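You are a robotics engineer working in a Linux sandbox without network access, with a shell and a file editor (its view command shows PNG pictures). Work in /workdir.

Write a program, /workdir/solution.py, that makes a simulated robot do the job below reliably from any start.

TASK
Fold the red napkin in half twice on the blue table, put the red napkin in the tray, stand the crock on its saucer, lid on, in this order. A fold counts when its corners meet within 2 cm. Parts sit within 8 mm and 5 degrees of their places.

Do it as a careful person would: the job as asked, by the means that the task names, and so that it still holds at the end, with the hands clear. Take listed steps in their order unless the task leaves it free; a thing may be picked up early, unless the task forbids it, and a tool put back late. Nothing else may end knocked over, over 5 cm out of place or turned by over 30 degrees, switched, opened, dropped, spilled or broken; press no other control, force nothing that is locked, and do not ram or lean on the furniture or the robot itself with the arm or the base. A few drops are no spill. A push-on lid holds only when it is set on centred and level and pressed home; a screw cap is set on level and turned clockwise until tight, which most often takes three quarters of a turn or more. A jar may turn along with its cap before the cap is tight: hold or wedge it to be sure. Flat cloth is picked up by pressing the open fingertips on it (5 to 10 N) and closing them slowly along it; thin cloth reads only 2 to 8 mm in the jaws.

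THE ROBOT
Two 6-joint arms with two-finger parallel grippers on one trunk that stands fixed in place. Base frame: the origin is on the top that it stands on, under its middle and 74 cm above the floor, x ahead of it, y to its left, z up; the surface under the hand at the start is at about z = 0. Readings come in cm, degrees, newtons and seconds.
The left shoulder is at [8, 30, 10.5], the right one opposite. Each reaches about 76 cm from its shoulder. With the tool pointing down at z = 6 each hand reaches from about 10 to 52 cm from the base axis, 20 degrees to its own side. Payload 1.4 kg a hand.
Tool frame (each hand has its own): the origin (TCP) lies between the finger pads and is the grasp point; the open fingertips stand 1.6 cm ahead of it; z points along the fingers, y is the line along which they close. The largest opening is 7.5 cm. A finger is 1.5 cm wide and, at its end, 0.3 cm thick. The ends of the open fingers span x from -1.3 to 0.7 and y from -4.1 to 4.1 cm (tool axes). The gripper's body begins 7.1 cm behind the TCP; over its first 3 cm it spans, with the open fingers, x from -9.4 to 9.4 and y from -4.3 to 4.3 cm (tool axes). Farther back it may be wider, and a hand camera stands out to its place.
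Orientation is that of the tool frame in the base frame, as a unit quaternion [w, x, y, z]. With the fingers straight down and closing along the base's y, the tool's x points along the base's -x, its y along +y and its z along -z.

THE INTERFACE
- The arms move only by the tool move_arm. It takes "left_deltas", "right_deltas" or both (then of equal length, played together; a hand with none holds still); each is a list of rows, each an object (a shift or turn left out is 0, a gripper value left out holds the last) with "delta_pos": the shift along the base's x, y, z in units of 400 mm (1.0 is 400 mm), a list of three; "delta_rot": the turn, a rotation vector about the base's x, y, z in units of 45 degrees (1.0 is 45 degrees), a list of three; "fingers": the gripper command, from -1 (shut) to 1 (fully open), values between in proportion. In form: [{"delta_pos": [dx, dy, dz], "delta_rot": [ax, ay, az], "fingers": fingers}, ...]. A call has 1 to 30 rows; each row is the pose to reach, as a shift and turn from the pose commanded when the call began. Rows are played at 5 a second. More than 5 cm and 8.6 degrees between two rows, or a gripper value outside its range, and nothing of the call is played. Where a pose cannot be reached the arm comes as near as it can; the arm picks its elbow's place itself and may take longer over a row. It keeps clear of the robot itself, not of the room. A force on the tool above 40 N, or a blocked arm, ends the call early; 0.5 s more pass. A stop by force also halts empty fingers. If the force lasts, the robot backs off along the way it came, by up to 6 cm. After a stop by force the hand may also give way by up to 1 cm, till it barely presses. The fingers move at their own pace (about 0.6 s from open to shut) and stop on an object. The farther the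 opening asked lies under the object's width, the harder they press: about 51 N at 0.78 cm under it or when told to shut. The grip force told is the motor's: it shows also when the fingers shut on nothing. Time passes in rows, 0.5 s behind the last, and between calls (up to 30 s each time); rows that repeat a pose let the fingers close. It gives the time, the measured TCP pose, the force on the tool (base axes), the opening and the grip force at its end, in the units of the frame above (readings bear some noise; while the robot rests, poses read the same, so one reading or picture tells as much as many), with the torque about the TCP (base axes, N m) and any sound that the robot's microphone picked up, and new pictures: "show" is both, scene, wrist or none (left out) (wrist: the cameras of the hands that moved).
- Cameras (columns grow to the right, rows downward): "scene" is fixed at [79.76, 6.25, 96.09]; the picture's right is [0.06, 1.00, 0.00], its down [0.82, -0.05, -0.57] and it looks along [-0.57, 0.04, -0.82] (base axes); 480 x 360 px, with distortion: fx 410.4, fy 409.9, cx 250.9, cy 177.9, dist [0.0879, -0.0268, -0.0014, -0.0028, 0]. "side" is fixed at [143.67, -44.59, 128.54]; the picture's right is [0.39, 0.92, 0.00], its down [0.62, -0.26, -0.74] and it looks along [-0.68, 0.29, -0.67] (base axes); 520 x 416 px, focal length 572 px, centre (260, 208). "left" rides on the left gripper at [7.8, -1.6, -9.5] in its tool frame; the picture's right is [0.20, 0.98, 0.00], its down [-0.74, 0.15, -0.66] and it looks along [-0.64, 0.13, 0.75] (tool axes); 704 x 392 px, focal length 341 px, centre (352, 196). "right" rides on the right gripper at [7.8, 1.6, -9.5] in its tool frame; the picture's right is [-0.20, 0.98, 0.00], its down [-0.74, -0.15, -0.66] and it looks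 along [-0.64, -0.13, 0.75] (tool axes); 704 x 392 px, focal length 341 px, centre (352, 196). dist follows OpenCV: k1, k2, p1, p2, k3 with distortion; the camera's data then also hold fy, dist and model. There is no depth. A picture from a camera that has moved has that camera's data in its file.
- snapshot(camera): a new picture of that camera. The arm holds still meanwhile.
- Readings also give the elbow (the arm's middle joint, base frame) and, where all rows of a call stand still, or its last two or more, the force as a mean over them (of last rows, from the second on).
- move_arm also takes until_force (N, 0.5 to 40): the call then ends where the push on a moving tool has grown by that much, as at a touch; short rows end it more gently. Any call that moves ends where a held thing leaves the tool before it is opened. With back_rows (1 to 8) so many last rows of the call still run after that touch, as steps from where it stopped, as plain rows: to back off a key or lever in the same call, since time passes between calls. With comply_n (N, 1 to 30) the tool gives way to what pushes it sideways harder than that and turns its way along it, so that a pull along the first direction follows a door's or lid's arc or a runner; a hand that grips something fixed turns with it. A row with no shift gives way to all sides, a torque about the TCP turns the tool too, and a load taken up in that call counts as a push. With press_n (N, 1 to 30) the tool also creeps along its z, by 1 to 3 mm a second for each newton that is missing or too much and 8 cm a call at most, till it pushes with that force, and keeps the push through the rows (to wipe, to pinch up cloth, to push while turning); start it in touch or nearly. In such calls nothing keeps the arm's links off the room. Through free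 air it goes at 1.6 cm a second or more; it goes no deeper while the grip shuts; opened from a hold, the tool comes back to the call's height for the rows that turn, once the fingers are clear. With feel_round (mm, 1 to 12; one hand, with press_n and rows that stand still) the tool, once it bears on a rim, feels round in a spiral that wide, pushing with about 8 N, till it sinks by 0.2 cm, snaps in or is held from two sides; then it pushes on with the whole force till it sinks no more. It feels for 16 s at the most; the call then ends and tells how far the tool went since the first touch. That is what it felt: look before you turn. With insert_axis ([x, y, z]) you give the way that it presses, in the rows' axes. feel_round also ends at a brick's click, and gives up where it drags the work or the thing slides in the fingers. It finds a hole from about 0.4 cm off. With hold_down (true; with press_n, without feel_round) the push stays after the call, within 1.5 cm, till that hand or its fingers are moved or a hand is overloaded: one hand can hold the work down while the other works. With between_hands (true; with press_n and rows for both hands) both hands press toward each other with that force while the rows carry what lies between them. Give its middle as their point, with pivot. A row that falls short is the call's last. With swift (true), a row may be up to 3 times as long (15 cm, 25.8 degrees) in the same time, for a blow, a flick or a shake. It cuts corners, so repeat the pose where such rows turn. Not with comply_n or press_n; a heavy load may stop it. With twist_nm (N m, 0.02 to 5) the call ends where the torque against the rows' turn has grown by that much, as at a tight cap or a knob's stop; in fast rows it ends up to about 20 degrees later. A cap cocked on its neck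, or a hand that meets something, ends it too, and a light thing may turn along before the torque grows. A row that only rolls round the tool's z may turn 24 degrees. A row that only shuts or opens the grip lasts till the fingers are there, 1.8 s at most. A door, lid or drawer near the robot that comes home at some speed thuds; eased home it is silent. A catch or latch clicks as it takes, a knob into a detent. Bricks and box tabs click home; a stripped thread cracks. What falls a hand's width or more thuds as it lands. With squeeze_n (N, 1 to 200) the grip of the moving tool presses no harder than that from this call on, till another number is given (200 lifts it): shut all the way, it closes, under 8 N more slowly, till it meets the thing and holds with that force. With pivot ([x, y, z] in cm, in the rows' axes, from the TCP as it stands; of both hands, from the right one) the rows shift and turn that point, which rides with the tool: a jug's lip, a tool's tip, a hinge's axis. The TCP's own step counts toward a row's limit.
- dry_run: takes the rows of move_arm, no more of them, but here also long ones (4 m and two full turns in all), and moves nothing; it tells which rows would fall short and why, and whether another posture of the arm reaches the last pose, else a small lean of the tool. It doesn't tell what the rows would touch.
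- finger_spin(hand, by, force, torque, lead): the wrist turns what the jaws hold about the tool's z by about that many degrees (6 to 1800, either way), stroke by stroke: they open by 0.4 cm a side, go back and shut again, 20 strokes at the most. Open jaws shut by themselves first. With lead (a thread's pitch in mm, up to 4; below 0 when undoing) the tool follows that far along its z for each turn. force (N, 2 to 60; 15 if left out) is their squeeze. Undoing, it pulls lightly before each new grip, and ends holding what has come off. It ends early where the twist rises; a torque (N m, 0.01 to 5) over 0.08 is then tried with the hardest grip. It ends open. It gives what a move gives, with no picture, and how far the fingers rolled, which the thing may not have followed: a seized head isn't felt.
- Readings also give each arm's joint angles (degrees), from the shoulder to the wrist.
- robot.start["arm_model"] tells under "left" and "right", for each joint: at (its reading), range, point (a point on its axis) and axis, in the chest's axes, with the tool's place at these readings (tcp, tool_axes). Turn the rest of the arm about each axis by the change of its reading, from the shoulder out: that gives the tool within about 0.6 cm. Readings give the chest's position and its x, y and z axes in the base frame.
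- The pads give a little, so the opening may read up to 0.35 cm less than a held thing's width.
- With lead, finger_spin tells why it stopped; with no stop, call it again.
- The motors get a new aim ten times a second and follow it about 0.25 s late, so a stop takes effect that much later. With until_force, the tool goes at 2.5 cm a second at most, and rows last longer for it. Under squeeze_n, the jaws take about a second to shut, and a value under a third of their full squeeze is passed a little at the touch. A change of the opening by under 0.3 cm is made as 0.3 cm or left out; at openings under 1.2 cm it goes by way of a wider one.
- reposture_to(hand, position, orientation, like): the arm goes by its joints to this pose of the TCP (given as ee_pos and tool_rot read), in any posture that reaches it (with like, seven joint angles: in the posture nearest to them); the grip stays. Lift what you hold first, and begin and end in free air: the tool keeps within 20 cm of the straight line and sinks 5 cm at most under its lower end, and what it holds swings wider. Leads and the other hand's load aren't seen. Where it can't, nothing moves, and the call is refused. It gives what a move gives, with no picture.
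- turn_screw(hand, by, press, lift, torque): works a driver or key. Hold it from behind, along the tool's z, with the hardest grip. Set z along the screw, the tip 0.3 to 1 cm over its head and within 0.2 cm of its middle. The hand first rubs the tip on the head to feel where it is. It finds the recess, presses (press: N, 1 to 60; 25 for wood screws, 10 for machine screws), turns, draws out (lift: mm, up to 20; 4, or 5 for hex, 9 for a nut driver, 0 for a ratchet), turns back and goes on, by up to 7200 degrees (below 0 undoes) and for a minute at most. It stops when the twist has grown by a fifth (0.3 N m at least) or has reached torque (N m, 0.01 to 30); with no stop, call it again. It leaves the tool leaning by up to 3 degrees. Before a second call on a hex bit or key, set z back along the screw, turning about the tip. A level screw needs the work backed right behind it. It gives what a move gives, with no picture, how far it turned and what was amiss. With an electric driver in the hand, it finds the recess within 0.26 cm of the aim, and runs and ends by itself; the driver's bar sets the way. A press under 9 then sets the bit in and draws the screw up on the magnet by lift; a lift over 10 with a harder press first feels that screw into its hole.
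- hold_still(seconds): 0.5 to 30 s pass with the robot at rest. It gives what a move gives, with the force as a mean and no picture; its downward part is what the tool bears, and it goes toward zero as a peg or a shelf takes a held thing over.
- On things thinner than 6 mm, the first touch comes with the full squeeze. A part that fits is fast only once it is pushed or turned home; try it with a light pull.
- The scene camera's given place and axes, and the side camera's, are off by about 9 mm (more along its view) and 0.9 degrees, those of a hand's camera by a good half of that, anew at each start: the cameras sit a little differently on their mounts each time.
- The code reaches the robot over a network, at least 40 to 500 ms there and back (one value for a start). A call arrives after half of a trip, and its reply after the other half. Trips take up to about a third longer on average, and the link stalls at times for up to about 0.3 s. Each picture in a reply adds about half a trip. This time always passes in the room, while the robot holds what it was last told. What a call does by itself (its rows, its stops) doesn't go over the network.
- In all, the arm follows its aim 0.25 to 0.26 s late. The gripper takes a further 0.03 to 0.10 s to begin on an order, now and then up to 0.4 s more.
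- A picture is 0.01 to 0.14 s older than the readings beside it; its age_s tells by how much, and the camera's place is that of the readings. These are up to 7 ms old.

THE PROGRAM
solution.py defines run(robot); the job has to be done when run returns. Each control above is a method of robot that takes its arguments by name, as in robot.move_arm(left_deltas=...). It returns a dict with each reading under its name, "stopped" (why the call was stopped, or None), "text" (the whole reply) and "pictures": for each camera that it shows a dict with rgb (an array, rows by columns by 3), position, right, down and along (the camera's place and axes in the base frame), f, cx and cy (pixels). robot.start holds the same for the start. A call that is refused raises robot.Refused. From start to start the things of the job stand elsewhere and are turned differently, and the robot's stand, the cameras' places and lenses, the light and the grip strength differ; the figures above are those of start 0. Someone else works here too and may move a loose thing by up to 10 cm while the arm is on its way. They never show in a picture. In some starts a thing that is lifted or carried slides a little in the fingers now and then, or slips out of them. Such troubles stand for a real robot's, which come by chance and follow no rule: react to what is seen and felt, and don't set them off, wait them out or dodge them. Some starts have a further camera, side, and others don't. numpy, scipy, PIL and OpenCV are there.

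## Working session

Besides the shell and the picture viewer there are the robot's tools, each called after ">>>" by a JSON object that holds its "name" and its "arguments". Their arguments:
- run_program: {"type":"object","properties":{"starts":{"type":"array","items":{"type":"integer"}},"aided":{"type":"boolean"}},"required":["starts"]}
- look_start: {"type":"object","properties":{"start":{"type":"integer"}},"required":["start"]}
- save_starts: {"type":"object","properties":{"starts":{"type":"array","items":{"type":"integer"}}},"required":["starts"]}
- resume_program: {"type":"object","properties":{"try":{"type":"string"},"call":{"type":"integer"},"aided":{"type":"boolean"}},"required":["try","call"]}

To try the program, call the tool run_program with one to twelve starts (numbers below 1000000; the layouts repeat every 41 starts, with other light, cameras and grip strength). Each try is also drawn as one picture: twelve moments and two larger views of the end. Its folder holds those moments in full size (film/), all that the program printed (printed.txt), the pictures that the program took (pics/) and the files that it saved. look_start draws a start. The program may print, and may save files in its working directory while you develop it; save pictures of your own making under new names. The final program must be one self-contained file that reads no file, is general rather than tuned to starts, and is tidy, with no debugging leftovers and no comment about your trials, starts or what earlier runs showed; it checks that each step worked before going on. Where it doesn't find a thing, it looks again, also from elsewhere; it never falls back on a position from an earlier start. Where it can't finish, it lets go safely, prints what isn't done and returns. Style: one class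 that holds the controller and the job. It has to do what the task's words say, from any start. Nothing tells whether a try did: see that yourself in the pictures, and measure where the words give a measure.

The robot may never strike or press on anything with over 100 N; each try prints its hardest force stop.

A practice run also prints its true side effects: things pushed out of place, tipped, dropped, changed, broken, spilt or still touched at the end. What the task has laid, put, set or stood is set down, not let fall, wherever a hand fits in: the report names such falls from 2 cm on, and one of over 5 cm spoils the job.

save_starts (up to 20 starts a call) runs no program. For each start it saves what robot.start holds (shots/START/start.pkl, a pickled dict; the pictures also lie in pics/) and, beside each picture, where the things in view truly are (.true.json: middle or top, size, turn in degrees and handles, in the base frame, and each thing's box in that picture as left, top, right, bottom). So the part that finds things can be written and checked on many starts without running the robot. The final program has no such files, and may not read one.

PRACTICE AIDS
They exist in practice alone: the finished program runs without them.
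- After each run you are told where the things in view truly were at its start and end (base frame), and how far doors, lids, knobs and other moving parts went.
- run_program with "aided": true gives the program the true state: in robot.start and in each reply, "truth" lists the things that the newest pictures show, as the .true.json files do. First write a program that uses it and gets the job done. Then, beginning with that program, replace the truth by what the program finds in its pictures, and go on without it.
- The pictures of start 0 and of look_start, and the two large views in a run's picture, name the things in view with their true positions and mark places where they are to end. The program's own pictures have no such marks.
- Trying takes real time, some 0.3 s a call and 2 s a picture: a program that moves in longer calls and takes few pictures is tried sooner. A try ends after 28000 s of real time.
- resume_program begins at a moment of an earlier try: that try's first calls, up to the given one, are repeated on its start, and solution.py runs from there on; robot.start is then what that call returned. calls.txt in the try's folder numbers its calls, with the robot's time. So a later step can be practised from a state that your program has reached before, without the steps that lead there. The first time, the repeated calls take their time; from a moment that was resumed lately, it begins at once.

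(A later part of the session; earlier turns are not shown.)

```bash
cd /workdir; cat dev/p5_spread.py
```

```text
    # ------------------------------------------------------------ room on the table

    def clearance(self, xy, things=STUFF):
        """Level distance from points to the nearest of these things or part of the robot's stand."""
        gaps = [distance_to(n, self.places[n], xy) for n in things] + [np.linalg.norm(xy, axis=-1) - 6]
        for hand in HANDS:
            local = np.abs(xy - BASE[hand]) - (4.5, 10)
            gaps.append(np.linalg.norm(np.maximum(local, 0), axis=-1) + np.minimum(local.max(-1), 0))
        return np.min(gaps, axis=0)

    def room(self, things):
        """The coarse map's points, and their distance from these things and the table's edge."""
        xy = plane(MAP_ORIGIN, MAP_STEP, MAP_SHAPE, 0)[..., :2]
        room = np.minimum(self.clearance(xy, things), cv2.distanceTransform(self.top, cv2.DIST_L2, 3) * MAP_STEP + 1)
        return xy, np.where((self.top > 0) & (xy[..., 0] > 0), room, -50).astype(np.float32)

    def best_zone(self, things):
        """Merit, middle and turn of the best square among these things on which to lay the napkin out."""
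        xy, room = self.room(things)
        grid = (np.indices((91, 91)) - 45.0).transpose(1, 2, 0) * MAP_STEP
        best = (-np.inf,)
        for angle in range(-50, 51, 5):
            axes = turn(UP, angle)[:2, :2]
            score = cv2.erode(room, (np.abs(grid @ axes).max(2) <= SIDE / 2).astype(np.uint8))
            score = np.minimum(score, 4) + 2 * np.minimum(score, 0)
            for hand, side in zip(HANDS, (1, -1)):
                near, far = (np.linalg.norm(xy + axes @ (u, 14 * side) - BASE[hand], axis=2) for u in (-14, 14))
                score = score - 0.1 * np.maximum(far - 46, 0) - 0.7 * np.maximum(np.maximum(near, far) - 57, 0)
                score = score - 0.25 * np.maximum(19 - near, 0)
                arm = xy + axes @ (-14, 14 * side) - BASE[hand]
                along = np.clip(-(arm @ BASE[hand]) / (arm ** 2).sum(2).clip(1), 0, 1)
                score = score - 0.4 * np.maximum(17 - np.linalg.norm(BASE[hand] + along[..., None] * arm, axis=2), 0)
            best = max(best, (score.max() - abs(angle) / 15, *xy[np.unravel_index(score.argmax(), score.shape)], angle))
        return best

    def plan_zone(self):
        """Choose that square; the things that have to make way for it."""
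        options = []
        for movable in ((), ("lid",), ("crock",), ("lid", "crock")):
            merit, *zone = self.best_zone([n for n in STUFF if n not in movable])
            options.append((merit - 4 * len(movable), zone, movable))
            if max(options)[0] > 3 - 4 * max(1, len(movable)):
                break
        merit, zone, movable = max(options)
        self.middle, self.axes = vec(*zone[:2], 0), turn(UP, zone[2])
        self.near = min(HANDS, key=lambda h: np.linalg.norm(self.middle[:2] - BASE[h]))
        self.far = OTHER[self.near]
        return movable

    def at(self, ahead, aside, z, hand):
        """A point given from the middle of that square; aside counts toward this hand's side."""
        return self.middle + self.axes @ vec(ahead, aside if hand == "left" else -aside, z)

    # ------------------------------------------------------------ handling cloth

    def hidden(self, camera):
        """Balls of the arms that stand between a camera and the table."""
        return [ball for h in HANDS for ball in body(h, self.angles(h) + self.errors[h][:6])[:6 if h == camera else None]
                if h != camera or ball[2] < 15]

    def map_napkin(self, hands, guess, matters=None, sharp=3.2):
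        """Picture the napkin, which should lie about a ring of points, till its outline is known where it matters."""
        points = plane(guess.mean(0)[:2] - CELL * CELLS / 2, CELL, (CELLS, CELLS), guess[0, 2])
        evidence = np.zeros((2, CELLS, CELLS))
        used = {h: [] for h in hands}
        wanted = guess
        for k in range(4):
            hand = min(hands, key=lambda h: np.linalg.norm(wanted.mean(0)[:2] - BASE[h]) + 12 * len(used[h]))
            used[hand].append(self.lookout(hand, wanted, 0.0, used[hand]))
            views = self.visit({hand: used[hand][-1]}, 0.0) + ([] if k else [self.look("scene")])
            for view in views:
                evidence = np.maximum(evidence, cloth_evidence(view, points, self.hidden(view["name"])))
            mask = silhouette(*evidence)
            if mask.sum() * CELL ** 2 > 30:
                edge = cv2.morphologyEx(mask, cv2.MORPH_GRADIENT, np.ones((7, 7), np.uint8)) > 0
                wanted = points[edge & (evidence.max(0) < sharp)]
                wanted = wanted[matters(wanted[:, :2])] if matters else wanted
                if len(wanted) < 40:
                    break
        if mask.sum() * CELL ** 2 <= 30:
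            raise Unfinished("the napkin is not to be seen")
        self.places["napkin"] = points[mask > 0].mean(0)
        return shape_of(points[..., :2], mask)

    def stance(self, hand, point, across, opening, other=None, askew=90, roll=0):
        """The tool's turn for a pinch at a point, closing as nearly along a direction as it can; or None."""
        others = body(OTHER[hand], self.aimed(OTHER[hand]) if other is None else other)
        crockery = np.array([[*self.places["crock"][:2], 2, 6.5], [*self.places["lid"][:2], 0, 4.5]])
        options = []
        for step in range(0, 360, 10):
            yaw, off = heading(across) + 90 + step, abs(wrap(step, 180))
            fingers = point + np.outer((-1, 1), turn(UP, yaw)[:2, 1]) * opening / 2
            room = min(self.clearance(fingers, RIMS).min(), np.abs(distance_to("tray", self.places["tray"], fingers)).min())
            cost = off / 20 + abs(wrap(yaw - heading(point - BASE[hand]) - roll)) / 100 + 5 * max(0, 1.2 - room)
            if off <= askew and room > 0.3:
                options += [(cost + abs(lean) / 15, yaw, lean) for lean in range(-30, 41, 5)]
        for cost, yaw, lean in sorted(options):
            R = tool(yaw, lean)
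            low, high = (self.exactly(hand, vec(*point, z) - 1.6 * R[:, 2], R) for z in (-1, 4))
            if low is not None and high is not None and gap(low, others) > APART and gap(low[6:-1], crockery) > 0.5:
                return R
        return None

    def edge_grip(self, hand, edge, way, opening, layers=1, **options):
        """Point and turn for a pinch with one finger on the cloth and one on the table beside its edge; or None."""
        point = edge + opening / 4 * way
        R = self.stance(hand, point, way, opening, **options)
        return None if R is None else (point, dipped(R, -6.5 * layers / opening * way))

    def both(self, grip):
        """Grips for the two hands at once, by a function of a hand and the other's posture; or None."""
        grips, other = {}, REST[self.near]
        for hand in (self.far, self.near):
            grips[hand] = grip(hand, other)
            if grips[hand] is None:
                return None
            other = self.command(hand, vec(*grips[hand][0], 1.5), grips[hand][1])
        return grips

    def nudge(self, shifts, step=2.5, **options):
        """Shift the hands' aims, keeping what settle() has made up for."""
        ways = {}
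        for hand, shift in shifts.items():
            p, R = self.true(hand, self.aimed(hand))
            ways[hand] = [(p + shift, R)]
        return self.glide(ways, step=step, **options)

    def tip(self, hand):
        p, R = self.pose(hand)
        return p + 1.6 * R[:, 2]

    def level(self, xy):
        """Height of what lies under a point: the table or the tray's floor."""
        return 0.6 if distance_to("tray", self.places["tray"], xy[:2]) < 0 else 0.0

    def press(self, grips, opening, within=0.3):
        """Set the fingertips down at each hand's point and turn, and press; how far they were sent below the touch."""
        # A leaning finger touches with its edge and slides ahead; the arm gives, which raises the finger farther from its base.
        touch = {h: vec(*(xy - 1.5 * R[:2, 2]), self.level(xy) + 0.5 * abs(R[2, 0])) for h, (xy, R) in grips.items()}
        turns = {h: dipped(R, 1.1 * unit(xy - BASE[h])) for h, (xy, R) in grips.items()}
        above = lambda z: {h: (touch[h] + z * UP - 1.6 * R[:, 2], R) for h, R in turns.items()}
        self.swing({h: self.command(h, p + self.leeway([(h, p, R)]), R) for h, (p, R) in above(9).items()},
                   {h: opening for h in grips})
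        self.glide({h: [pose] for h, pose in above(2.5).items()}, step=3.0)
        self.settle(above(2.5), within, tries=2)
        if any(np.linalg.norm((self.tip(h) - touch[h])[:2]) > 1.2 for h in grips):
            self.nudge({h: 7 * UP for h in grips})
            raise Unfinished("a hand did not get to the napkin")
        depth = {h: 0.3 + 0.024 * np.linalg.norm(xy - BASE[h]) for h, (xy, R) in grips.items()}
        self.nudge({h: (touch[h][2] - depth[h] - self.tip(h)[2]) * UP for h in grips}, step=0.8)
        more = {h: min(0.7, (10 - self.state[h + "_force"][2]) / 8) for h in grips if self.state[h + "_force"][2] < 7}
        if more:
            self.nudge({h: -d * UP for h, d in more.items()})
        return {h: d + more.get(h, 0) for h, d in depth.items()}

    def pinch(self, grips, opening, within=0.3):
        """Press the open fingertips on the cloth, shut them slowly and lift a little; where they shut."""
        depth = self.press(grips, opening, within)
        widths = np.r_[np.linspace(opening, 1.3, math.ceil((opening - 1.3) / 1.5) + 1)[1:], 0]
        self.holding.update(grips)
        self.hold({h: widths for h in grips}, len(widths))
        spots = {h: self.tip(h) for h in grips}
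        self.nudge({h: (2.5 + depth[h]) * UP for h in grips})
        return spots

    def holds(self, hand):
        return self.jaws[hand] == 0 and self.width(hand) > 0.04

    def let_go(self, hands, opening=4.0):
        """Open, draw the fingers back and make sure that no cloth has stayed on them."""
        low = {h: self.pose(h) for h in hands}
        ways = {h: [(p - 4 * R[:, 2] + z * UP, R) for z in (0, 5)] for h, (p, R) in low.items()}
        self.holding.difference_update(hands)
        for attempt in range(4):
            self.hold({h: opening for h in hands})
            self.glide({h: [(p + self.leeway([(h, p, R)]), R) for p, R in ways[h]] for h in hands}, step=3.0)
            self.hold({h: 0 for h in hands})
            hands = [h for h in hands if self.holds(h)]
            if not hands:
                return
            self.glide({h: [(low[h][0] + UP, low[h][1])] for h in hands}, step=3.0)
            opening = (1.5, 7.5, 4.0, 4.0)[attempt]
        raise Unfinished("the napkin clings to a finger")

    def carry(self, ways, step=4.0, rest=0):
        """Take the fingertips that hold the napkin through these points, each with the tool's turn if the arm reaches so."""
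        poses = {h: [] for h in ways}
        for stop in zip(*ways.values()):
            shift = self.leeway([(h, p - 1.6 * R[:, 2], R) for h, (p, R) in zip(ways, stop)])
            for hand, (p, R) in zip(ways, stop):
                R = self.true(hand, self.command(hand, p + shift - 1.6 * R[:, 2], R))[1]
                poses[hand].append((p + shift - 1.6 * R[:, 2], R))
        self.glide(poses, step=step, rest=rest)
        if self.state["stopped"] or not all(map(self.holds, ways)):
            raise Unfinished("the napkin slipped out of the fingers")

    def radial(self, hand, p, lean=15):
        return tool(heading(p[:2] - BASE[hand]), lean)

    def put_down(self):
        """Lower whatever the hands may still hold of the napkin onto the table, and clear them."""
        hands = sorted(self.holding)
        idle = [h for h in HANDS if h not in hands]
        if idle:
            self.nudge({h: max(0.1, 10 - self.tip(h)[2]) * UP for h in idle})
            self.rest(*idle)
        if hands:
            if max(self.tip(h)[2] for h in hands) > 7:
                ends = {h: self.at(-5, 11, 3, h) for h in hands}
                self.glide({h: [(p + 1.6 * UP, self.radial(h, p))] for h, p in ends.items()})
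            self.let_go(hands)

    # ------------------------------------------------------------ laying the napkin out

    def take(self, hand, shape, merit, **options):
        """Pinch the napkin at the best tip of its outline that can be got at; where it is held."""
        for opening in (4.0, 5.0, 6.0, 4.5):
            score = merit(shape.rim) + 6 * pointed(shape)
            for _ in range(12):
                tip = shape.rim[score.argmax()]
                grip = self.edge_grip(hand, tip, inward(shape, tip), opening, **options)
                if grip:
                    break
                score[np.linalg.norm(shape.rim - tip, axis=1) < 3] -= 100
            else:
                break
            spot = self.pinch({hand: grip}, opening)[hand]
            if self.width(hand) > 0.11:
                return spot
            self.let_go([hand])
            shape = self.map_napkin([hand], ring(tip, 8, 0.3), lambda xy: np.linalg.norm(xy - tip, axis=1) < 9)
        raise Unfinished("the napkin could not be pinched")

    def stretch(self, middle, turns, span):
        """Draw the hands apart until the cloth between them is taut; the span at which it is."""
        while True:
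            self.carry({h: [(middle + self.axes[:, 1] * side * span / 2, turns[h])] for h, side in zip(HANDS, (1, -1))}, rest=1)
            got = (self.tip("left") - self.tip("right")) @ self.axes[:, 1]
            if span - got > 2.5 or span > 39.5:
                return got
            span += 4.5

    def lay_out(self, square=False):
        """Lift the napkin with both hands and lay it on the table toward the robot.

        If they hold two neighbouring corners squarely, the tools turn with the cloth, so that its edge stays straight.
        """
        def pair(ahead, z, span):
            edge = max(12, span / 2)
            return {self.far: self.at(ahead, edge, z, self.far), self.near: self.at(ahead, edge - span, z, self.far)}

        def turns(slope):
            if not square:
                return {h: self.radial(h, self.at(-5, 12, 0, h)) for h in HANDS}
            down, across = turn(self.axes[:, 1], slope) @ self.axes[:, 0], {h: self.middle - self.at(0, 1, 0, h) for h in HANDS}
            return {h: aligned(sense[h] * (across[h] - down), self.LEAN * (across[h] + self.axes[:, 0]) - UP) for h in HANDS}

        def through(*stops, **options):
            self.carry({h: [(points[h], turns(slope)[h]) for points, slope in stops] for h in HANDS}, **options)
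        tips = {h: self.tip(h) for h in HANDS}
        sense = {h: np.sign(self.pose(h)[1][:, 0] @ (tips[OTHER[h]] - tips[h])) for h in HANDS}
        span = np.linalg.norm((tips["left"] - tips["right"])[:2])
        raised = pair(4, 33, span - 2)
        self.carry({h: [(vec(*(0.96 * tips[h] + 0.04 * tips[OTHER[h]])[:2], 16), self.pose(h)[1]), (raised[h], turns(90)[h])]
                    for h in HANDS})
        span = self.stretch(sum(raised.values()) / 2, turns(90), span + 2) + 0.3
        deep = 29 if span < 33 else 25
        first, last = deep - 5, -14
        while np.linalg.norm(pair(first, 0, span)[self.far][:2] - BASE[self.far]) > 68:
            first -= 1
        while np.linalg.norm(pair(last, 0, span)[self.near][:2] - BASE[self.near]) < 19 and last < -11:
            last += 1
        through((pair(first, deep + 3, span), 90), rest=3)
        through((pair(first - 3, deep - 1, span), 80), (pair(last + 9, 8, span), 40),
                (pair(last, self.LOW if span < 33 else 3.5, span), 0), step=3.0)

    LEAN, LOW = 0.4, 1.5

    def lift_heap(self, hand, shape):
        """Take the napkin by a part that sticks out and let it hang."""
        def merit(rim):
            cramped = 3 * np.maximum(4 - np.abs(self.clearance(rim)), 0)
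            reach = np.linalg.norm(rim - BASE[hand], axis=1)
            return np.linalg.norm(rim - rim.mean(0), axis=1) - cramped - np.maximum(np.abs(reach - 36) - 16, 0)
        self.rest(OTHER[hand])
        here = self.take(hand, shape, merit)
        self.carry({hand: [(vec(*(0.8 * here + 0.2 * self.middle)[:2], 30), self.radial(hand, here))]})

    def draw_out(self, shape):
        """Let the heap hang from one hand and trail it on the table; the other hand takes the corner that hung lowest."""
        near, far = self.near, self.far
        if np.linalg.norm(shape.rim - BASE[near], axis=1).min() > 50:
            self.lift_heap(far, shape)
            self.carry({far: [(p, self.radial(far, self.middle)) for p in (self.at(0, 12, 42, far), self.at(0, -3, 4, far))]})
            self.let_go([far])
            self.rest(far)
            shape = self.map_napkin([near], ring(self.middle, 12, 0.3))
        self.lift_heap(near, shape)
        top, end = self.at(2, 24, 40, far), self.at(-4, -20, 9, far)
        self.carry({near: [(p, self.radial(near, top)) for p in (self.at(2, 10, 45, far), top)]}, rest=3)
        self.carry({near: [(end, tool(0.6 * heading(top - end) + 0.4 * heading(end[:2] - BASE[near]), 25))]})
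        way = unit((top - end)[:2])
        shape = self.map_napkin([far], ring(self.at(0, 5, 0, far), 9, 0.3), lambda xy: (xy - end[:2]) @ way > 12)
        self.take(far, shape, lambda rim: rim @ way)

    def take_next(self, shape, way):
        """With the free hand take the corner, one side's length from the held one, that lies farthest along a way."""
        held = self.tip(self.far)[:2]

        def merit(rim):
            return rim @ way - 3 * np.maximum(np.abs(np.linalg.norm(rim - held, axis=1) - 26.5) - 5, 0)
        self.take(self.near, shape, merit)

    def far_corners(self, shape):
        """The two far tips of the outline, if they are a side's length apart with straight cloth between; else None."""
        box = corners(shape, self.axes[:, 0])
        along = unit(box[0] - box[3])
        edge = shape.rim[(shape.rim - box[0]) @ (-along[1], along[0]) < 8]
        if abs(sides(box)[3] - SIDE) < 2.5 and blunt(shape, box)[[0, 3]].max() < 2.8 and ragged(edge, box) < 2 and shape.area > 550:
            return {"left": nearest(shape.rim, box[0]), "right": nearest(shape.rim, box[3])}
        return None

    def open_out(self):
        """Lay the napkin out from both hands, going from corner to corner till it hangs by one of its sides."""
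        ahead = self.axes[:2, 0]
        for again in (True, True, True, False):
            self.lay_out()
            self.let_go([self.near])
            held = self.tip(self.far)[:2]
            shape = self.map_napkin([self.near], ring(self.at(6, 0, 0, self.far), 15, 0.3), lambda xy: (xy - held) @ ahead > 10)
            if not again or self.far_corners(shape):
                break
            self.take_next(shape, ahead)
        self.let_go([self.far])

    def take_side(self, shape, tips):
        """Take two neighbouring corners, one with each hand; False if they are out of reach."""
        roll = {"left": 45, "right": -45}
        grips = self.both(lambda h, other: self.edge_grip(h, tips[h], inward(shape, tips[h]), 4.0, other=other, askew=40, roll=roll[h]))
        if grips is None:
            return False
        self.pinch(grips, 4.0)
        for hand in [h for h in HANDS if self.width(h) <= 0.11]:
            self.let_go([hand])
            shape = self.map_napkin([hand], ring(tips[hand], 8, 0.3), lambda xy: np.linalg.norm(xy - tips[hand], axis=1) < 9)
            self.take(hand, shape, lambda rim: -np.linalg.norm(rim - tips[hand], axis=1), roll=roll[hand])
        return True

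    def smooth(self, box, ks):
        """Stroke two corners flat: one finger holds the cloth down while the other slides out over the corner."""
        ways = {h: unit(unit(box[k - 1] - box[k]) + unit(box[(k + 1) % 4] - box[k])) for h, k in zip(HANDS, ks)}
        tips = dict(zip(HANDS, box[list(ks)]))

        def grip(hand, other):
            R = self.stance(hand, tips[hand] + (self.START - 3) * ways[hand], ways[hand], 6.0, other, askew=20)
            return None if R is None else (tips[hand] + self.START * ways[hand], dipped(R, self.DIP * ways[hand]))
        grips = self.both(grip)
        if grips is None:
            return
        depth = self.press(grips, 1.3)
        widths = np.linspace(1.3, 7.0, 6)[1:]
        tracks = {}
        for hand, way in ways.items():
            p, R = self.true(hand, self.aimed(hand))
            out = -R[:, 1] * np.sign(R[:2, 1] @ way) * (1, 1, 0)
            tracks[hand] = [self.command(hand, p + (w / 2 - 0.3) * out, R) for w in widths]
        self.play(tracks, {h: widths for h in HANDS})
        self.nudge({h: (6 + depth[h]) * UP for h in HANDS})

    START, DIP = 4.2, 1.2

    def spread(self):
        """Lay the napkin out flat; its corners then."""
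        guess = ring(self.places["napkin"], 11, 0.3)
        for _ in range(10):
            shape = self.map_napkin(HANDS, guess)
            guess = ring(self.middle, 19, 0.3)
            if self.is_flat(shape):
                return shape
            tips = self.far_corners(shape)
            if tips and self.take_side(shape, tips):
                self.lay_out(square=True)
                self.let_go(HANDS, 3.0)
                continue
            if shape.area > 650:
                across = unit((self.at(0, -1, 0, self.far) - self.middle)[:2])
                self.rest(self.near)
                self.take(self.far, shape, lambda rim: rim @ (0.5 * self.axes[:2, 0] - across))
                self.take_next(shape, across)
            else:
                self.draw_out(shape)
            self.open_out()
        raise Unfinished("the napkin would not lie flat")

    def is_flat(self, shape):
        box = corners(shape, self.axes[:, 0])
        return np.abs(sides(box) - SIDE).max() < 1.5 and blunt(shape, box).max() < 2.2 and ragged(shape.rim, box) < 1.5
```

```bash
cd /workdir; cat dev/p6_fold.py dev/x10.py dev/p8_job.py dev/main.py
```

```text
    # ------------------------------------------------------------ folding

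    OPENING, SLANT, ROUTE = 6.5, 25, "drag"

    def slanted(self, hand, end, way, lean):
        """The tool's turn with which to draw the held cloth along a way, its fingers leaning back by so much."""
        radial, roll = heading(end[:2] - BASE[hand]), heading(self.pose(hand)[1][:, 1]) - 90
        roll = wrap(roll - heading(self.tip(hand)[:2] - BASE[hand]))
        yaws = [wrap(heading(way) + side - radial) for side in (-90, 90)]
        return tool(radial + min(yaws, key=lambda y: abs(y - roll) + 1000 * (abs(y) > 108)), lean, heading(-way))

    def trail(self, ends, way, hang):
        """Lift the napkin till it hangs, then lower it along a way so that it lies flat behind the fingertips."""
        upright, slanted = ({h: self.slanted(h, p, way, lean) for h, p in ends.items()} for lean in (0, self.SLANT))
        shift = self.leeway([(h, p + 3 * UP - 4 * slanted[h][:, 2], slanted[h]) for h, p in ends.items()])
        ends = {h: p + shift for h, p in ends.items()}
        self.carry({h: [(self.tip(h) * (1, 1, 0) + (hang + 1) * UP, self.pose(h)[1])] for h in ends}, step=3.0)
        self.carry({h: [(p - (hang + 2) * way + hang * UP, upright[h])] for h, p in ends.items()}, step=3.0, rest=3)
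        self.carry({h: [(p - (hang + 2) * way * s + (1.4 + (hang - 1.4) * s ** 1.15) * UP, slanted[h]) for s in (0.75, 0.5, 0.25, 0)]
                    for h, p in ends.items()}, step=2.2)
        self.let_go(list(ends), 3.0)

    def folded(self, middle, ahead, length, height):
        """The corners of the folded napkin, if it is as neat as it should be."""
        shape = self.map_napkin(HANDS, ring(middle, 0.4 * length + 4, height), sharp=6.0)
        box = corners(shape, ahead)
        if not self.is_neat(shape, box, length):
            raise Unfinished("the napkin's corners do not meet")
        return box

    def is_neat(self, shape, box, length):
        return np.abs(sides(box) - (SIDE / 2, length, SIDE / 2, length)).max() < 1.3 and ragged(shape.rim, box) < 1.0

    def fold_once(self, box):
        """Lift the flat napkin by its middle line and lay it down doubled; its corners then."""
        ends = {h: box[k] + SIDE / 2 * unit(box[n] - box[k]) for h, k, n in (("left", 0, 1), ("right", 3, 2))}
        along = unit(ends["left"] - ends["right"])
        points = {"left": ends["left"] - 1.6 * along, "right": ends["right"] + 1.6 * along}

        def grip(hand, other):
            R = self.stance(hand, points[hand], (along[1], -along[0]), self.OPENING, other, askew=0)
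            return None if R is None else (points[hand], R)
        grips = self.both(grip)
        if grips is None:
            raise Unfinished("the napkin's middle line is out of reach")
        self.rest(*HANDS)
        spots = self.pinch(grips, self.OPENING, within=0.15)
        if min(map(self.width, HANDS)) <= 0.11:
            raise Unfinished("the napkin's middle line could not be pinched")
        span = np.linalg.norm(spots["left"] - spots["right"])
        self.trail({h: self.at(-5, span / 2, 0, h) for h in HANDS}, -self.axes[:, 0], SIDE / 2 + 2)
        return self.folded(self.middle, self.axes[:, 0], SIDE, 0.6)

    def fold_again(self, box):
        """Carry one end of the doubled napkin over to the other; the corners then, the new crease between the near two."""
        ends = sorted((box[:2].mean(0), box[2:].mean(0)), key=lambda p: np.linalg.norm(p - self.places["tray"][:2]))
        for hand, (start, end) in ((h, e) for e in (ends, ends[::-1]) for h in (self.near, self.far)):
            way, rested = unit(end - start), REST[OTHER[hand]]
            grip = self.edge_grip(hand, start, way, 6.0, 2, other=rested, askew=10)
            if grip and self.stance(hand, end - 4 * way, way, 3.0, rested, askew=10) is not None:
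                break
        else:
            raise Unfinished("the doubled napkin is out of reach")
        self.rest(OTHER[hand])
        spot = self.pinch({hand: grip}, 6.0, within=0.15)[hand][:2]
        if self.width(hand) <= 0.11:
            raise Unfinished("the doubled napkin could not be pinched")
        # Pinching draws the napkin along, so its other end is measured again.
        shape = self.map_napkin([OTHER[hand]], ring(end - 4 * way, 9, 0.6), lambda xy: (xy - end) @ way > -9)
        self.rest(OTHER[hand])
        drawn = np.clip((end - corners(shape, way)[[0, 3]].mean(0)) @ way, -0.5, 3.5)
        end = end - drawn * way
        goal = end - (SIDE - (end - spot) @ way + self.SHORT) * way
        R = self.pose(hand)[1]
        arc = ((0.2, 6.5), (0.45, 11), (0.7, 9), (0.9, 4.5), (1, 1.8))
        path = [(vec(*(spot + (goal - spot) * s), z), turn(np.cross(UP, vec(*way, 0)), s * self.SLANT) @ R) for s, z in arc]
        self.carry({hand: path}, step=2.2)
        R = self.true(hand, self.aimed(hand))[1]
        self.settle({hand: (path[-1][0] - 1.6 * R[:, 2], R)}, tries=2)
        self.let_go([hand], 3.0)
        return self.folded(vec(*(end - SIDE / 4 * way), 0), way, SIDE / 2, 1.0)

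    SHORT = 0.0

    def in_tray(self, box):
        return distance_to("tray", self.places["tray"], box).max() < -1.2

    def to_tray(self, box):
        """Take the folded napkin by its last crease and lay it in the middle of the tray."""
        hand = self.nearer_hand("tray")
        self.rest(OTHER[hand])
        tray = self.locate("tray", hand)
        middle = vec(*tray[:2], self.level(tray))
        if self.ROUTE == "corner":
            edge = min(box[1:3], key=lambda p: (p - box.mean(0)) @ self.axes[:2, 0])
            offset, reach = 45, 7.0
        else:
            edge, offset, reach = box[1:3].mean(0), 0, 4.2
        along = unit(box.mean(0) - edge)
        grip = self.edge_grip(hand, edge, along, 6.0, 4, askew=20)
        if grip is None:
            raise Unfinished("the folded napkin is out of reach")
        spot = self.pinch({hand: grip}, 6.0)[hand]
        way = max((turn(UP, tray[2] + offset + 90 * k)[:, 0] for k in range(4)), key=lambda w: w @ (unit(middle - spot) - 0.5 * vec(*along, 0)))
        end = middle + reach * way
        if self.ROUTE == "hang":
            self.trail({hand: end}, way, SIDE / 2)
        else:
            R, slanted = self.pose(hand)[1], self.slanted(hand, end, way, self.SLANT)
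            via = end - min(16, 0.5 * np.linalg.norm(end - spot)) * way
            self.carry({hand: [(spot * (1, 1, 0) - 3 * vec(*along, 0) + 7.5 * UP, R), (via + 7 * UP, slanted),
                               (end - 6 * way + 5 * UP, slanted), (end + 1.8 * UP, slanted)]}, step=2.2)
            self.let_go([hand], 3.0)
        box = self.folded(middle, turn(UP, tray[2])[:, 0], SIDE / 2, 1.6)
        if not self.in_tray(box):
            raise Unfinished("the napkin did not get into the tray")


def meet(j):
    C = np.array(j.truth["red napkin"]["own_corners"])
    D = np.linalg.norm(C[:, None] - C[None], axis=2)
    return round(float(min(max(D[0, 1], D[2, 3]), max(D[1, 2], D[3, 0]))), 1), round(float(D.max()), 1)


def ears(j, shape, tag):
    box = corners(shape, j.axes[:, 0]); C = np.array(j.truth["red napkin"]["own_corners"])
    idx = [int(np.linalg.norm(C[:, :2] - b, axis=1).argmin()) for b in box]
    j.log("EARS", tag, *[f"c{i} z{C[i, 2]} e{np.linalg.norm(C[i, :2] - b):.1f} b{u:.1f} |" for i, b, u in zip(idx, box, blunt(shape, box))], j.truth["red napkin"]["lies_open"])
    return box


def experiment(j):
    k = int(os.getcwd().split("start")[-1]) // 41
    j.is_neat = lambda *a: j.log("neat", Job.is_neat(j, *a)) or True
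    carry, mapper, lay = j.carry, j.map_napkin, j.lay_out
    n = dict(lays=0, total=k)

    def spy_carry(ways, step=4.0, rest=0):
        carry(ways, step, rest)
        if j.folding:
            j.look("scene"); j.nap("carry " + brief({h: j.tip(h) for h in ways}) + f" w {[j.width(h) for h in ways]} lean {[round(math.degrees(math.acos(min(1, -j.pose(h)[1][2, 2])))) for h in ways]}")

    def spy_map(*a, **kw):
        if j.state["time"] > LIMIT + 60 * j.folding:
            raise TimeoutError()
        return mapper(*a, **kw)

    def spy_lay(square=False):
        j.folding = square
        j.LEAN, j.LOW = ((0.5, 2.0), (0.15, 1.0))[n["total"] % 2] if square else (0.4, 1.5)
        if square:
            n["lays"] += 1; n["total"] += 1
            j.log("square lay", j.LEAN, j.LOW)
        lay(square)
        if square:
            j.look("left"); j.look("right")
        j.folding = False

    def flat(shape):
        if shape.area < 700:
            return False
        box = ears(j, shape, "map")
        return Job.is_flat(j, shape) and n["lays"] > 0 or n["lays"] >= 2 and unevenness(shape, box) < 1.5
    j.carry, j.map_napkin, j.lay_out, j.is_flat, j.folding = spy_carry, spy_map, spy_lay, flat, False
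    j.prepare()
    while j.state["time"] < LIMIT - 40:
        try:
            j.folding = False
            shape = j.spread()
            box = corners(shape, j.axes[:, 0])
            j.START, j.DIP = 4.2, (0.5, 1.8)[k // 2 % 2]
            j.SLANT, j.ROUTE = (15, 30)[k % 2], ("drag", "hang", "corner")[k % 3]
            j.log("variant", j.DIP, j.SLANT, j.ROUTE)
            k += 1
            j.smooth(box, (0, 3))
            if sides(box).min() > 29.5:
                j.smooth(box, (1, 2))
            shape = j.map_napkin(HANDS, ring(j.middle, 19, 0.3))
            box = ears(j, shape, "smoothed")
            if unevenness(shape, box) > 2:
                continue
            j.folding = True
            n["lays"] = 1
            box = j.fold_once(box)
            j.log("FOLD1", meet(j))
            if meet(j)[0] > 7:
                continue
            box = j.fold_again(box)
            j.log("FOLD2", meet(j))
            if meet(j)[1] > 9:
                continue
            j.to_tray(box)
            j.log("TRAY", meet(j), j.truth["red napkin"]["centre"], j.truth["tray"]["centre"])
            j.places["napkin"] = j.places["tray"] * (1, 1, 0, 0)
            break
        except TimeoutError:
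            break
        except Exception as e:
            j.log(repr(e) if isinstance(e, Unfinished) else traceback.format_exc()[-500:])
            j.put_down()
    j.put_down()


LIMIT = 430

    # ------------------------------------------------------------ the job

    def prepare(self):
        self.survey()
        for name in self.plan_zone():
            self.make_way(name)

    def napkin(self, attempts=7):
        """Fold the napkin twice and put it in the tray; from the beginning again if a check fails."""
        for left in reversed(range(attempts)):
            try:
                return self.to_tray(self.fold_again(self.fold_once(self.spread())))
            except Unfinished:
                self.put_down()
                if not left:
                    raise

    def do(self):
        steps = [("finding the things", self.prepare),
                 ("folding the napkin and putting it in the tray", self.napkin),
                 ("standing the crock on its saucer", lambda: self.stack("crock", "saucer", WELL)),
                 ("putting the lid on", lambda: self.stack("lid", "crock", SEAT))]
        try:
            while steps:
                steps[0][1]()
                steps.pop(0)
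        except (Unfinished, self.robot.Refused) as trouble:
            print(f"Stopped: {trouble}. Not done: {'; '.join(name for name, _ in steps)}.")
            self.put_down()
        self.swing(REST)


def run(robot):
    Job(robot).do()
```

```bash
cd /workdir; cat dev/p7_crock.py dev/dev_tail.py dev/xh.py dev/build.sh; cat tmp/mockall.sh
```

```text
    # ------------------------------------------------------------ the crockery

    def locate(self, name, hand):
        """Where a rigid thing stands now, measured from close by; it is looked for if it has left its place."""
        used, views = [], []
        for _ in range(5):
            place = self.places[name]
            used.append(self.lookout(hand, outline(name, place)[::4], 0.0, used))
            views += self.visit({hand: used[-1]}, 0.0)
            found = measure(views[-1:], name, place)
            if found is not None and np.linalg.norm(found[:2] - place[:2]) < 1.5:
                self.places[name] = found
                return found
            if found is None:
                views.append(self.look("scene"))
                found = spot(views, name, [(self.places[n], 15 if n == "tray" else 4) for n in STUFF if n != name])
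            if found is not None:
                self.places[name] = found
        raise Unfinished(f"the {name} is not to be seen")

    def grasp(self, name, hand, side, lean, yaw, place):
        """The tool's pose on the crock's rim or the lid's knob, when its foot is at a place."""
        aside, height, depth = GRASPS[name][:3]
        R = tool(heading(place[:2] - BASE[hand]) + yaw, lean)
        return place + height * UP + side * aside * R[:, 1] - depth * R[:, 2], R

    def way_over(self, name, hand, start, goal):
        """A way round the arm's base from above one place to above another, just high enough to pass the other things."""
        polar = [(np.linalg.norm(p[:2] - BASE[hand]), heading(p[:2] - BASE[hand])) for p in (start, goal)]
        count = 2 + int(np.linalg.norm(goal[:2] - start[:2]) / 2.5)
        way = np.array([vec(*BASE[hand], 0) + r * turn(UP, a)[:, 0] for r, a in np.linspace(*polar, count)])
        for other in STUFF:
            if other != name:
                top = self.places[other][2] + SIZES[other][1] if other in SIZES else TRAY[1]
                passing = distance_to(other, self.places[other], way[:, :2]) < SIZES[name][0] + 3.5
                way[:, 2] = np.maximum(way[:, 2], top * passing)
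        return way + 1.8 * UP

    def plan_move(self, name, goal):
        """Hand, side of the rim, lean and first and last yaw with which a thing gets to a goal upright; or None."""
        start = self.places[name]
        others = [[*self.places[n][:2], self.places[n][2] + z, r] for n, z, r in (("crock", 2, 6.5), ("lid", 0, 4.5))
                  if np.linalg.norm(self.places[n][:2] - start[:2]) > 3]

        def fits(yaw, place):
            balls = self.exactly(hand, *self.grasp(name, hand, side, lean, yaw, place), margin=2.5)
            return balls is not None and gap(balls, rested) > APART and (not others or gap(balls[6:-1], np.array(others)) > 0.3)
        for hand in sorted(HANDS, key=lambda h: max(np.linalg.norm(p[:2] - BASE[h]) for p in (start, goal))):
            rested, way = body(OTHER[hand], REST[OTHER[hand]]), self.way_over(name, hand, start, goal)
            for lean in (0, 5, 10, 15, 20, 25, 30, 35, 40, 45, -10, -20):
                options = []
                for side in (1, -1):
                    first, last = ([yaw for yaw in range(-100, 101, 20) if all(fits(yaw, p + z * UP) for z in (-1, 4))]
                                   for p in (start, goal))
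                    options += [(abs(a - b) + abs(a) + abs(b), side, a, b) for a in first for b in last]
                for _, side, a, b in sorted(options)[:40]:
                    if all(map(fits, np.linspace(a, b, len(way)), way)):
                        return hand, side, lean, a, b
        return None

    def move(self, name, goal):
        """Take the crock or the lid and set its foot down at a goal; False if it was missed or lost."""
        plan = self.plan_move(name, goal)
        if plan is None:
            raise Unfinished(f"the {name} cannot be reached")
        hand, side, lean, first, last = plan
        opening, thinnest = GRASPS[name][3:]
        pose = lambda place, yaw=first: self.grasp(name, hand, side, lean, yaw, place)
        held = lambda: self.holds(hand) and self.width(hand) > thinnest
        p, R = pose(self.places[name] + 8 * UP)
        self.swing({OTHER[hand]: REST[OTHER[hand]], hand: self.command(hand, p + self.leeway([(hand, p, R)]), R)},
                   {hand: opening}, rest=1)
        start = measure([self.look(hand)], name, self.places[name])
        if start is None or np.linalg.norm(start - self.places[name]) > 1.5:
            return False
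        self.glide({hand: [pose(start + 3.5 * UP)]}, step=2.5)
        self.settle({hand: pose(start + 3.5 * UP)})
        if self.nudge({hand: -3.5 * UP}, step=1.0):
            self.settle({hand: pose(start)}, tries=2)
            self.hold({hand: 0}, 2)
        placed = False
        if held():
            way = self.way_over(name, hand, start, goal)
            self.glide({hand: [pose(way[0])]}, step=1.5)
            self.settle({hand: pose(way[0])}, within=0.4, tries=2)
            sag = self.true(hand, self.aimed(hand))[0][2] - self.pose(hand)[0][2]
            poses = [pose(p + sag * UP, yaw) for p, yaw in zip(way, np.linspace(first, last, len(way)))]
            if held() and self.glide({hand: poses[1:]}, step=2.2) and held():
                self.set_down(name, hand, lambda place: pose(place, last), goal, way[-1][2])
                self.places[name], placed = np.array(goal), True
        self.hold({hand: opening})
        self.nudge({hand: 4 * UP})
        p, R = self.pose(hand)
        self.glide({hand: [(p + 5 * UP + self.leeway([(hand, p + 5 * UP, R)]), R)]})
        return placed

    def set_down(self, name, hand, pose, goal, height):
        """From above the goal: see how the thing sits in the fingers, centre it and lower it till it stands."""
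        over = goal + 1.6 * UP
        self.nudge({hand: (over[2] - height) * UP}, step=1.0)
        self.settle({hand: pose(over)})
        seen = measure([self.look(hand)], name, over + self.pose(hand)[0] - pose(over)[0])
        if seen is not None and np.linalg.norm(seen - over) < 2.5:
            self.settle({hand: (self.pose(hand)[0] + (over - seen) * (1, 1, 0), pose(over)[1])}, within=0.1)
        self.nudge({hand: -2.5 * UP}, step=0.4, rest=1)

    def nearer_hand(self, name):
        return min(HANDS, key=lambda h: np.linalg.norm(self.places[name][:2] - BASE[h]))

    def stack(self, name, base, rise):
        """Set one thing centred on another, its foot so much higher."""
        for _ in range(5):
            if np.linalg.norm((self.places[name] - self.places[base])[:2]) > 5:
                self.locate(base, self.nearer_hand(base))
                self.locate(name, self.nearer_hand(name))
            if self.move(name, self.places[base] + rise * UP):
                if np.linalg.norm((self.locate(name, self.nearer_hand(base)) - self.places[base])[:2]) < 0.45:
                    return
            else:
                self.locate(name, self.nearer_hand(name))
        raise Unfinished(f"the {name} is not centred on the {base}")

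    def make_way(self, name):
        """Stand the crock or the lid clear of where the napkin is to be laid out."""
        xy, room = self.room([n for n in STUFF if n != name])
        beside = np.abs((xy - self.middle[:2]) @ self.axes[:2, :2]).max(2) - SIDE / 2
        room = np.minimum(np.minimum(room, beside - 3), np.linalg.norm(xy - self.places["napkin"][:2], axis=2) - 11)
        cost = np.linalg.norm(xy - self.places[name][:2], axis=2) + 20 * np.maximum(SIZES[name][0] + 3 - room, 0)
        free = xy.reshape(-1, 2)[np.argsort(cost.ravel())[:3000:10]]
        for _ in range(4):
            self.locate(name, self.nearer_hand(name))
            goal = next((vec(*p, 0) for p in free if self.plan_move(name, vec(*p, 0))), None)
            if goal is None or self.move(name, goal):
                return


import pickle, time, traceback, os
np.set_printoptions(precision=2, suppress=True, linewidth=200)
NAMES = {"saucer": "saucer", "lid": "crock lid", "crock": "soup crock", "tray": "tray", "napkin": "red napkin"}


class Spy:
    """Passes calls on to the robot and notes what comes back."""
    def __init__(self, robot, job):
        self._r, self._j, self.start, self.Refused = robot, job, robot.start, robot.Refused

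    def __getattr__(self, name):
        def call(**kw):
            r = getattr(self._r, name)(**kw)
            self._j.note(name, kw, r)
            return r
        return call


def brief(x):
    if isinstance(x, np.ndarray):
        return str(np.round(x, 1).tolist()) if x.size < 10 else "..."
    if isinstance(x, dict):
        return "{" + " ".join(f"{k[0]}:{brief(v)}" for k, v in x.items()) + "}"
    if isinstance(x, Shape):
        return f"shape{x.area:.0f}"
    if isinstance(x, (tuple, list)):
        return "(" + " ".join(brief(v) for v in x if not (isinstance(v, np.ndarray) and v.shape == (3, 3))) + ")"
    if isinstance(x, float):
        return f"{x:.2f}"
    return "" if callable(x) else str(x)


class Dev(Job):
    def __init__(self, robot):
        self.truth, self.calls, self.shots, self.t0, self.depth = {}, 0, 0, time.time(), 0
        self.logf = open("log.txt", "w")
        self.trace = open("trace.pkl", "wb")
        super().__init__(Spy(robot, self))
        self.calls = -1
        self.note("start", {}, robot.start)

    def note(self, name, kw, r):
        self.calls += 1
        for t in r.get("truth") or []:
            old = self.truth.get(t["name"])
            if old and t["name"] in ("saucer", "crock lid", "soup crock", "tray") and np.linalg.norm(np.subtract(old["centre"], t["centre"])) > 0.25:
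                self.log("   moved", t["name"], old["centre"], t["centre"], "tilt", t["tilt"])
            self.truth[t["name"]] = t
        if name not in ("snapshot", "start"):
            extra = [l[:220] for l in r["text"].split("\n") if not l.startswith(("left_", "right_", "time", "chest", "left joints", "right joints", "stops so far"))]
            if extra:
                self.log("   !", name, extra)
            if "left_ee_pos" in r:
                pickle.dump(("move", self.calls, {h: self.aimed(h) for h in HANDS}, {k: v for k, v in r.items() if k not in ("pictures", "text")}), self.trace)

    def log(self, *a):
        print(f"[{self.calls} {self.state['time']:.0f}s]" + " " * self.depth, *a, file=self.logf, flush=True)

    def view(self, name, picture):
        v = super().view(name, picture)
        pickle.dump(("view", self.calls, name, {k: x for k, x in picture.items() if k != "rgb"}, {k: x for k, x in self.state.items() if k not in ("pictures", "text")},
                     {k: x.copy() for k, x in self.errors.items()}, {k: None if x is None else np.array(x) for k, x in self.places.items()}, dict(self.truth)), self.trace)
        self.trace.flush()
        v["call"] = self.calls
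        return v

    def say(self, h, tag=""):
        p, R = self.pose(h)
        self.log(tag, h, p, "lag", self.reading(h)[0] - self.aim[h][0], "F", self.state.get(h + "_mean force", self.state[h + "_force"]), "w", self.width(h))

    def nap(self, tag=""):
        t = self.truth.get("red napkin")
        if t:
            C = np.array(t["own_corners"])
            d = lambda a, b: round(float(np.linalg.norm(C[a] - C[b])), 1)
            self.log("   nap", tag, t["own_corners"], t["lies_open"], t["top_z"], "sides", d(0, 1), d(2, 3), "|", d(1, 2), d(3, 0), "diag", d(0, 2), d(1, 3))
            return C

    def report_places(self):
        self.log("errors", self.errors["left"], self.errors["right"])
        if self.truth:
            self.log("place err", *[f"{n} {self.places[n][:2] - self.truth[NAMES[n]]['centre'][:2]}" for n in STUFF], "yaw", self.places["tray"][2])

    def survey(self):
        super().survey()
        self.report_places()

    def plan_zone(self):
        r = super().plan_zone()
        self.log("zone", self.middle, heading(self.axes[:, 0]), self.near, r)
        pickle.dump(("zone", self.calls, dict(middle=self.middle, axes=self.axes, near=self.near, far=self.far, top=self.top)), self.trace)
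        return r

    def map_napkin(self, hands, guess, matters=None, **kw):
        shape = super().map_napkin(hands, guess, matters, **kw)
        box = corners(shape, self.axes[:, 0])
        self.log(f"map area {shape.area:.0f}", "box", brief(box), "sides", sides(box), "blunt", blunt(shape, box), f"ragged {ragged(shape.rim, box):.2f} uneven {unevenness(shape, box):.2f}")
        self.nap()
        pickle.dump(("shape", self.calls, tuple(shape), self.truth.get("red napkin")), self.trace)
        return shape

    def pinch(self, grips, opening, *a, **kw):
        spots = super().pinch(grips, opening, *a, **kw)
        for h in grips:
            R = grips[h][1]
            self.log("pinch", h, brief(grips[h][0]), "at", spots[h], "op", opening, "y", brief(R[:, 1]), "z", brief(R[:, 2]), "w", self.width(h), offs(self, h))
        return spots

    def let_go(self, hands, *a):
        self.log("let_go", {h: brief(self.tip(h)) for h in hands}); self.nap("held")
        return super().let_go(hands, *a)

    def locate(self, name, hand):
        p = super().locate(name, hand)
        t = self.truth.get(NAMES[name])
        self.log("locate", name, hand, p, *(["err", p[:2] - t["centre"][:2], "foot", t["foot_top_z"], "tilt", t["tilt"]] if t else []))
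        return p

    def set_down(self, name, hand, *a):
        self.look(hand)
        super().set_down(name, hand, *a)
        self.say(hand, "down")
        t = self.truth.get(NAMES[name])
        if t:
            self.log("down", t["centre"], t["foot_top_z"], t["tilt"])


def traced(name):
    inner = getattr(Dev, name)

    def call(self, *a, **kw):
        self.log(">", name, *map(brief, a))
        self.depth += 1
        try:
            r = inner(self, *a, **kw)
        except Unfinished as e:
            self.log("X", name, e)
            raise
        finally:
            self.depth -= 1
        if r is not None:
            self.log("<", name, brief(r))
        return r
    setattr(Dev, name, call)


for _n in ("spread", "open_out", "draw_out", "lay_out", "take_side", "smooth", "fold_once", "fold_again", "to_tray", "put_down", "stack", "move", "make_way"):
    traced(_n)


def offs(j, h):
    if "red napkin" not in j.truth:
        return ""
    d = np.linalg.norm(np.array(j.truth["red napkin"]["own_corners"]) - j.tip(h), axis=1)
    return f"corner {d.argmin()} at {d.min():.1f}"


def run(robot):
    job = Dev(robot)
    try:
        experiment(job)
    except Exception:
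        job.log(traceback.format_exc())
        print("EXC")
    job.log("real", round(time.time() - job.t0))


def resume(j):
    import base64, zlib
    key = min(RESUME, key=lambda k: abs(k[0] - j.state["time"]) + abs(k[1] - j.state["left_ee_pos"][0]))
    d = RESUME[key]
    j.errors = {k: np.array(v) for k, v in d["errors"].items()}
    j.places = {k: None if v is None else np.array(v) for k, v in d["places"].items()}
    j.aim = {h: forward(h, np.array(q)) for h, q in d["aim"].items()}
    j.jaws = {h: 0.0 if j.width(h) < 1.2 else j.width(h) for h in HANDS}
    for k, v in d["zone"].items():
        setattr(j, k, np.array(v) if isinstance(v, list) else v)
    if d["top"]:
        j.top = np.frombuffer(zlib.decompress(base64.b64decode(d["top"])), np.uint8).reshape(MAP_SHAPE).copy()
    j.log("resume", d["name"], d["k"])
    return d["k"]
#!/bin/bash
# build.sh [experiment file]: without an argument the final program
cd /workdir/dev
if [ -z "$1" ]; then cat p[0-9]*.py main.py > ../solution.py; else cat p[0-9]*.py dev_tail.py res.py xh.py "$1" > ../solution.py; fi
python3 -m py_compile ../solution.py && date
cd /workdir; (python3 tmp/mock.py $(seq 0 2 38) > tmp/ma.txt 2>&1 & sleep 1; python3 tmp/mock.py $(seq 1 2 39) > tmp/mb.txt 2>&1; wait); sort -n tmp/ma.txt tmp/mb.txt | sed 's/fold_once slant \[[23][0-9], [23][0-9]\];//; s/fold_again slant \[[23][0-9]\];//; s/to_tray slant \[[23][0-9]\];//; s/  */ /g; s/, /,/g' | cut -c1-230
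```

```bash
cd /workdir; dev/build.sh x10.py && python -c "import ast;ast.parse(open('solution.py').read())" && wc solution.py
```

```text
 1793 11570 93520 solution.py
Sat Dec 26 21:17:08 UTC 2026
```

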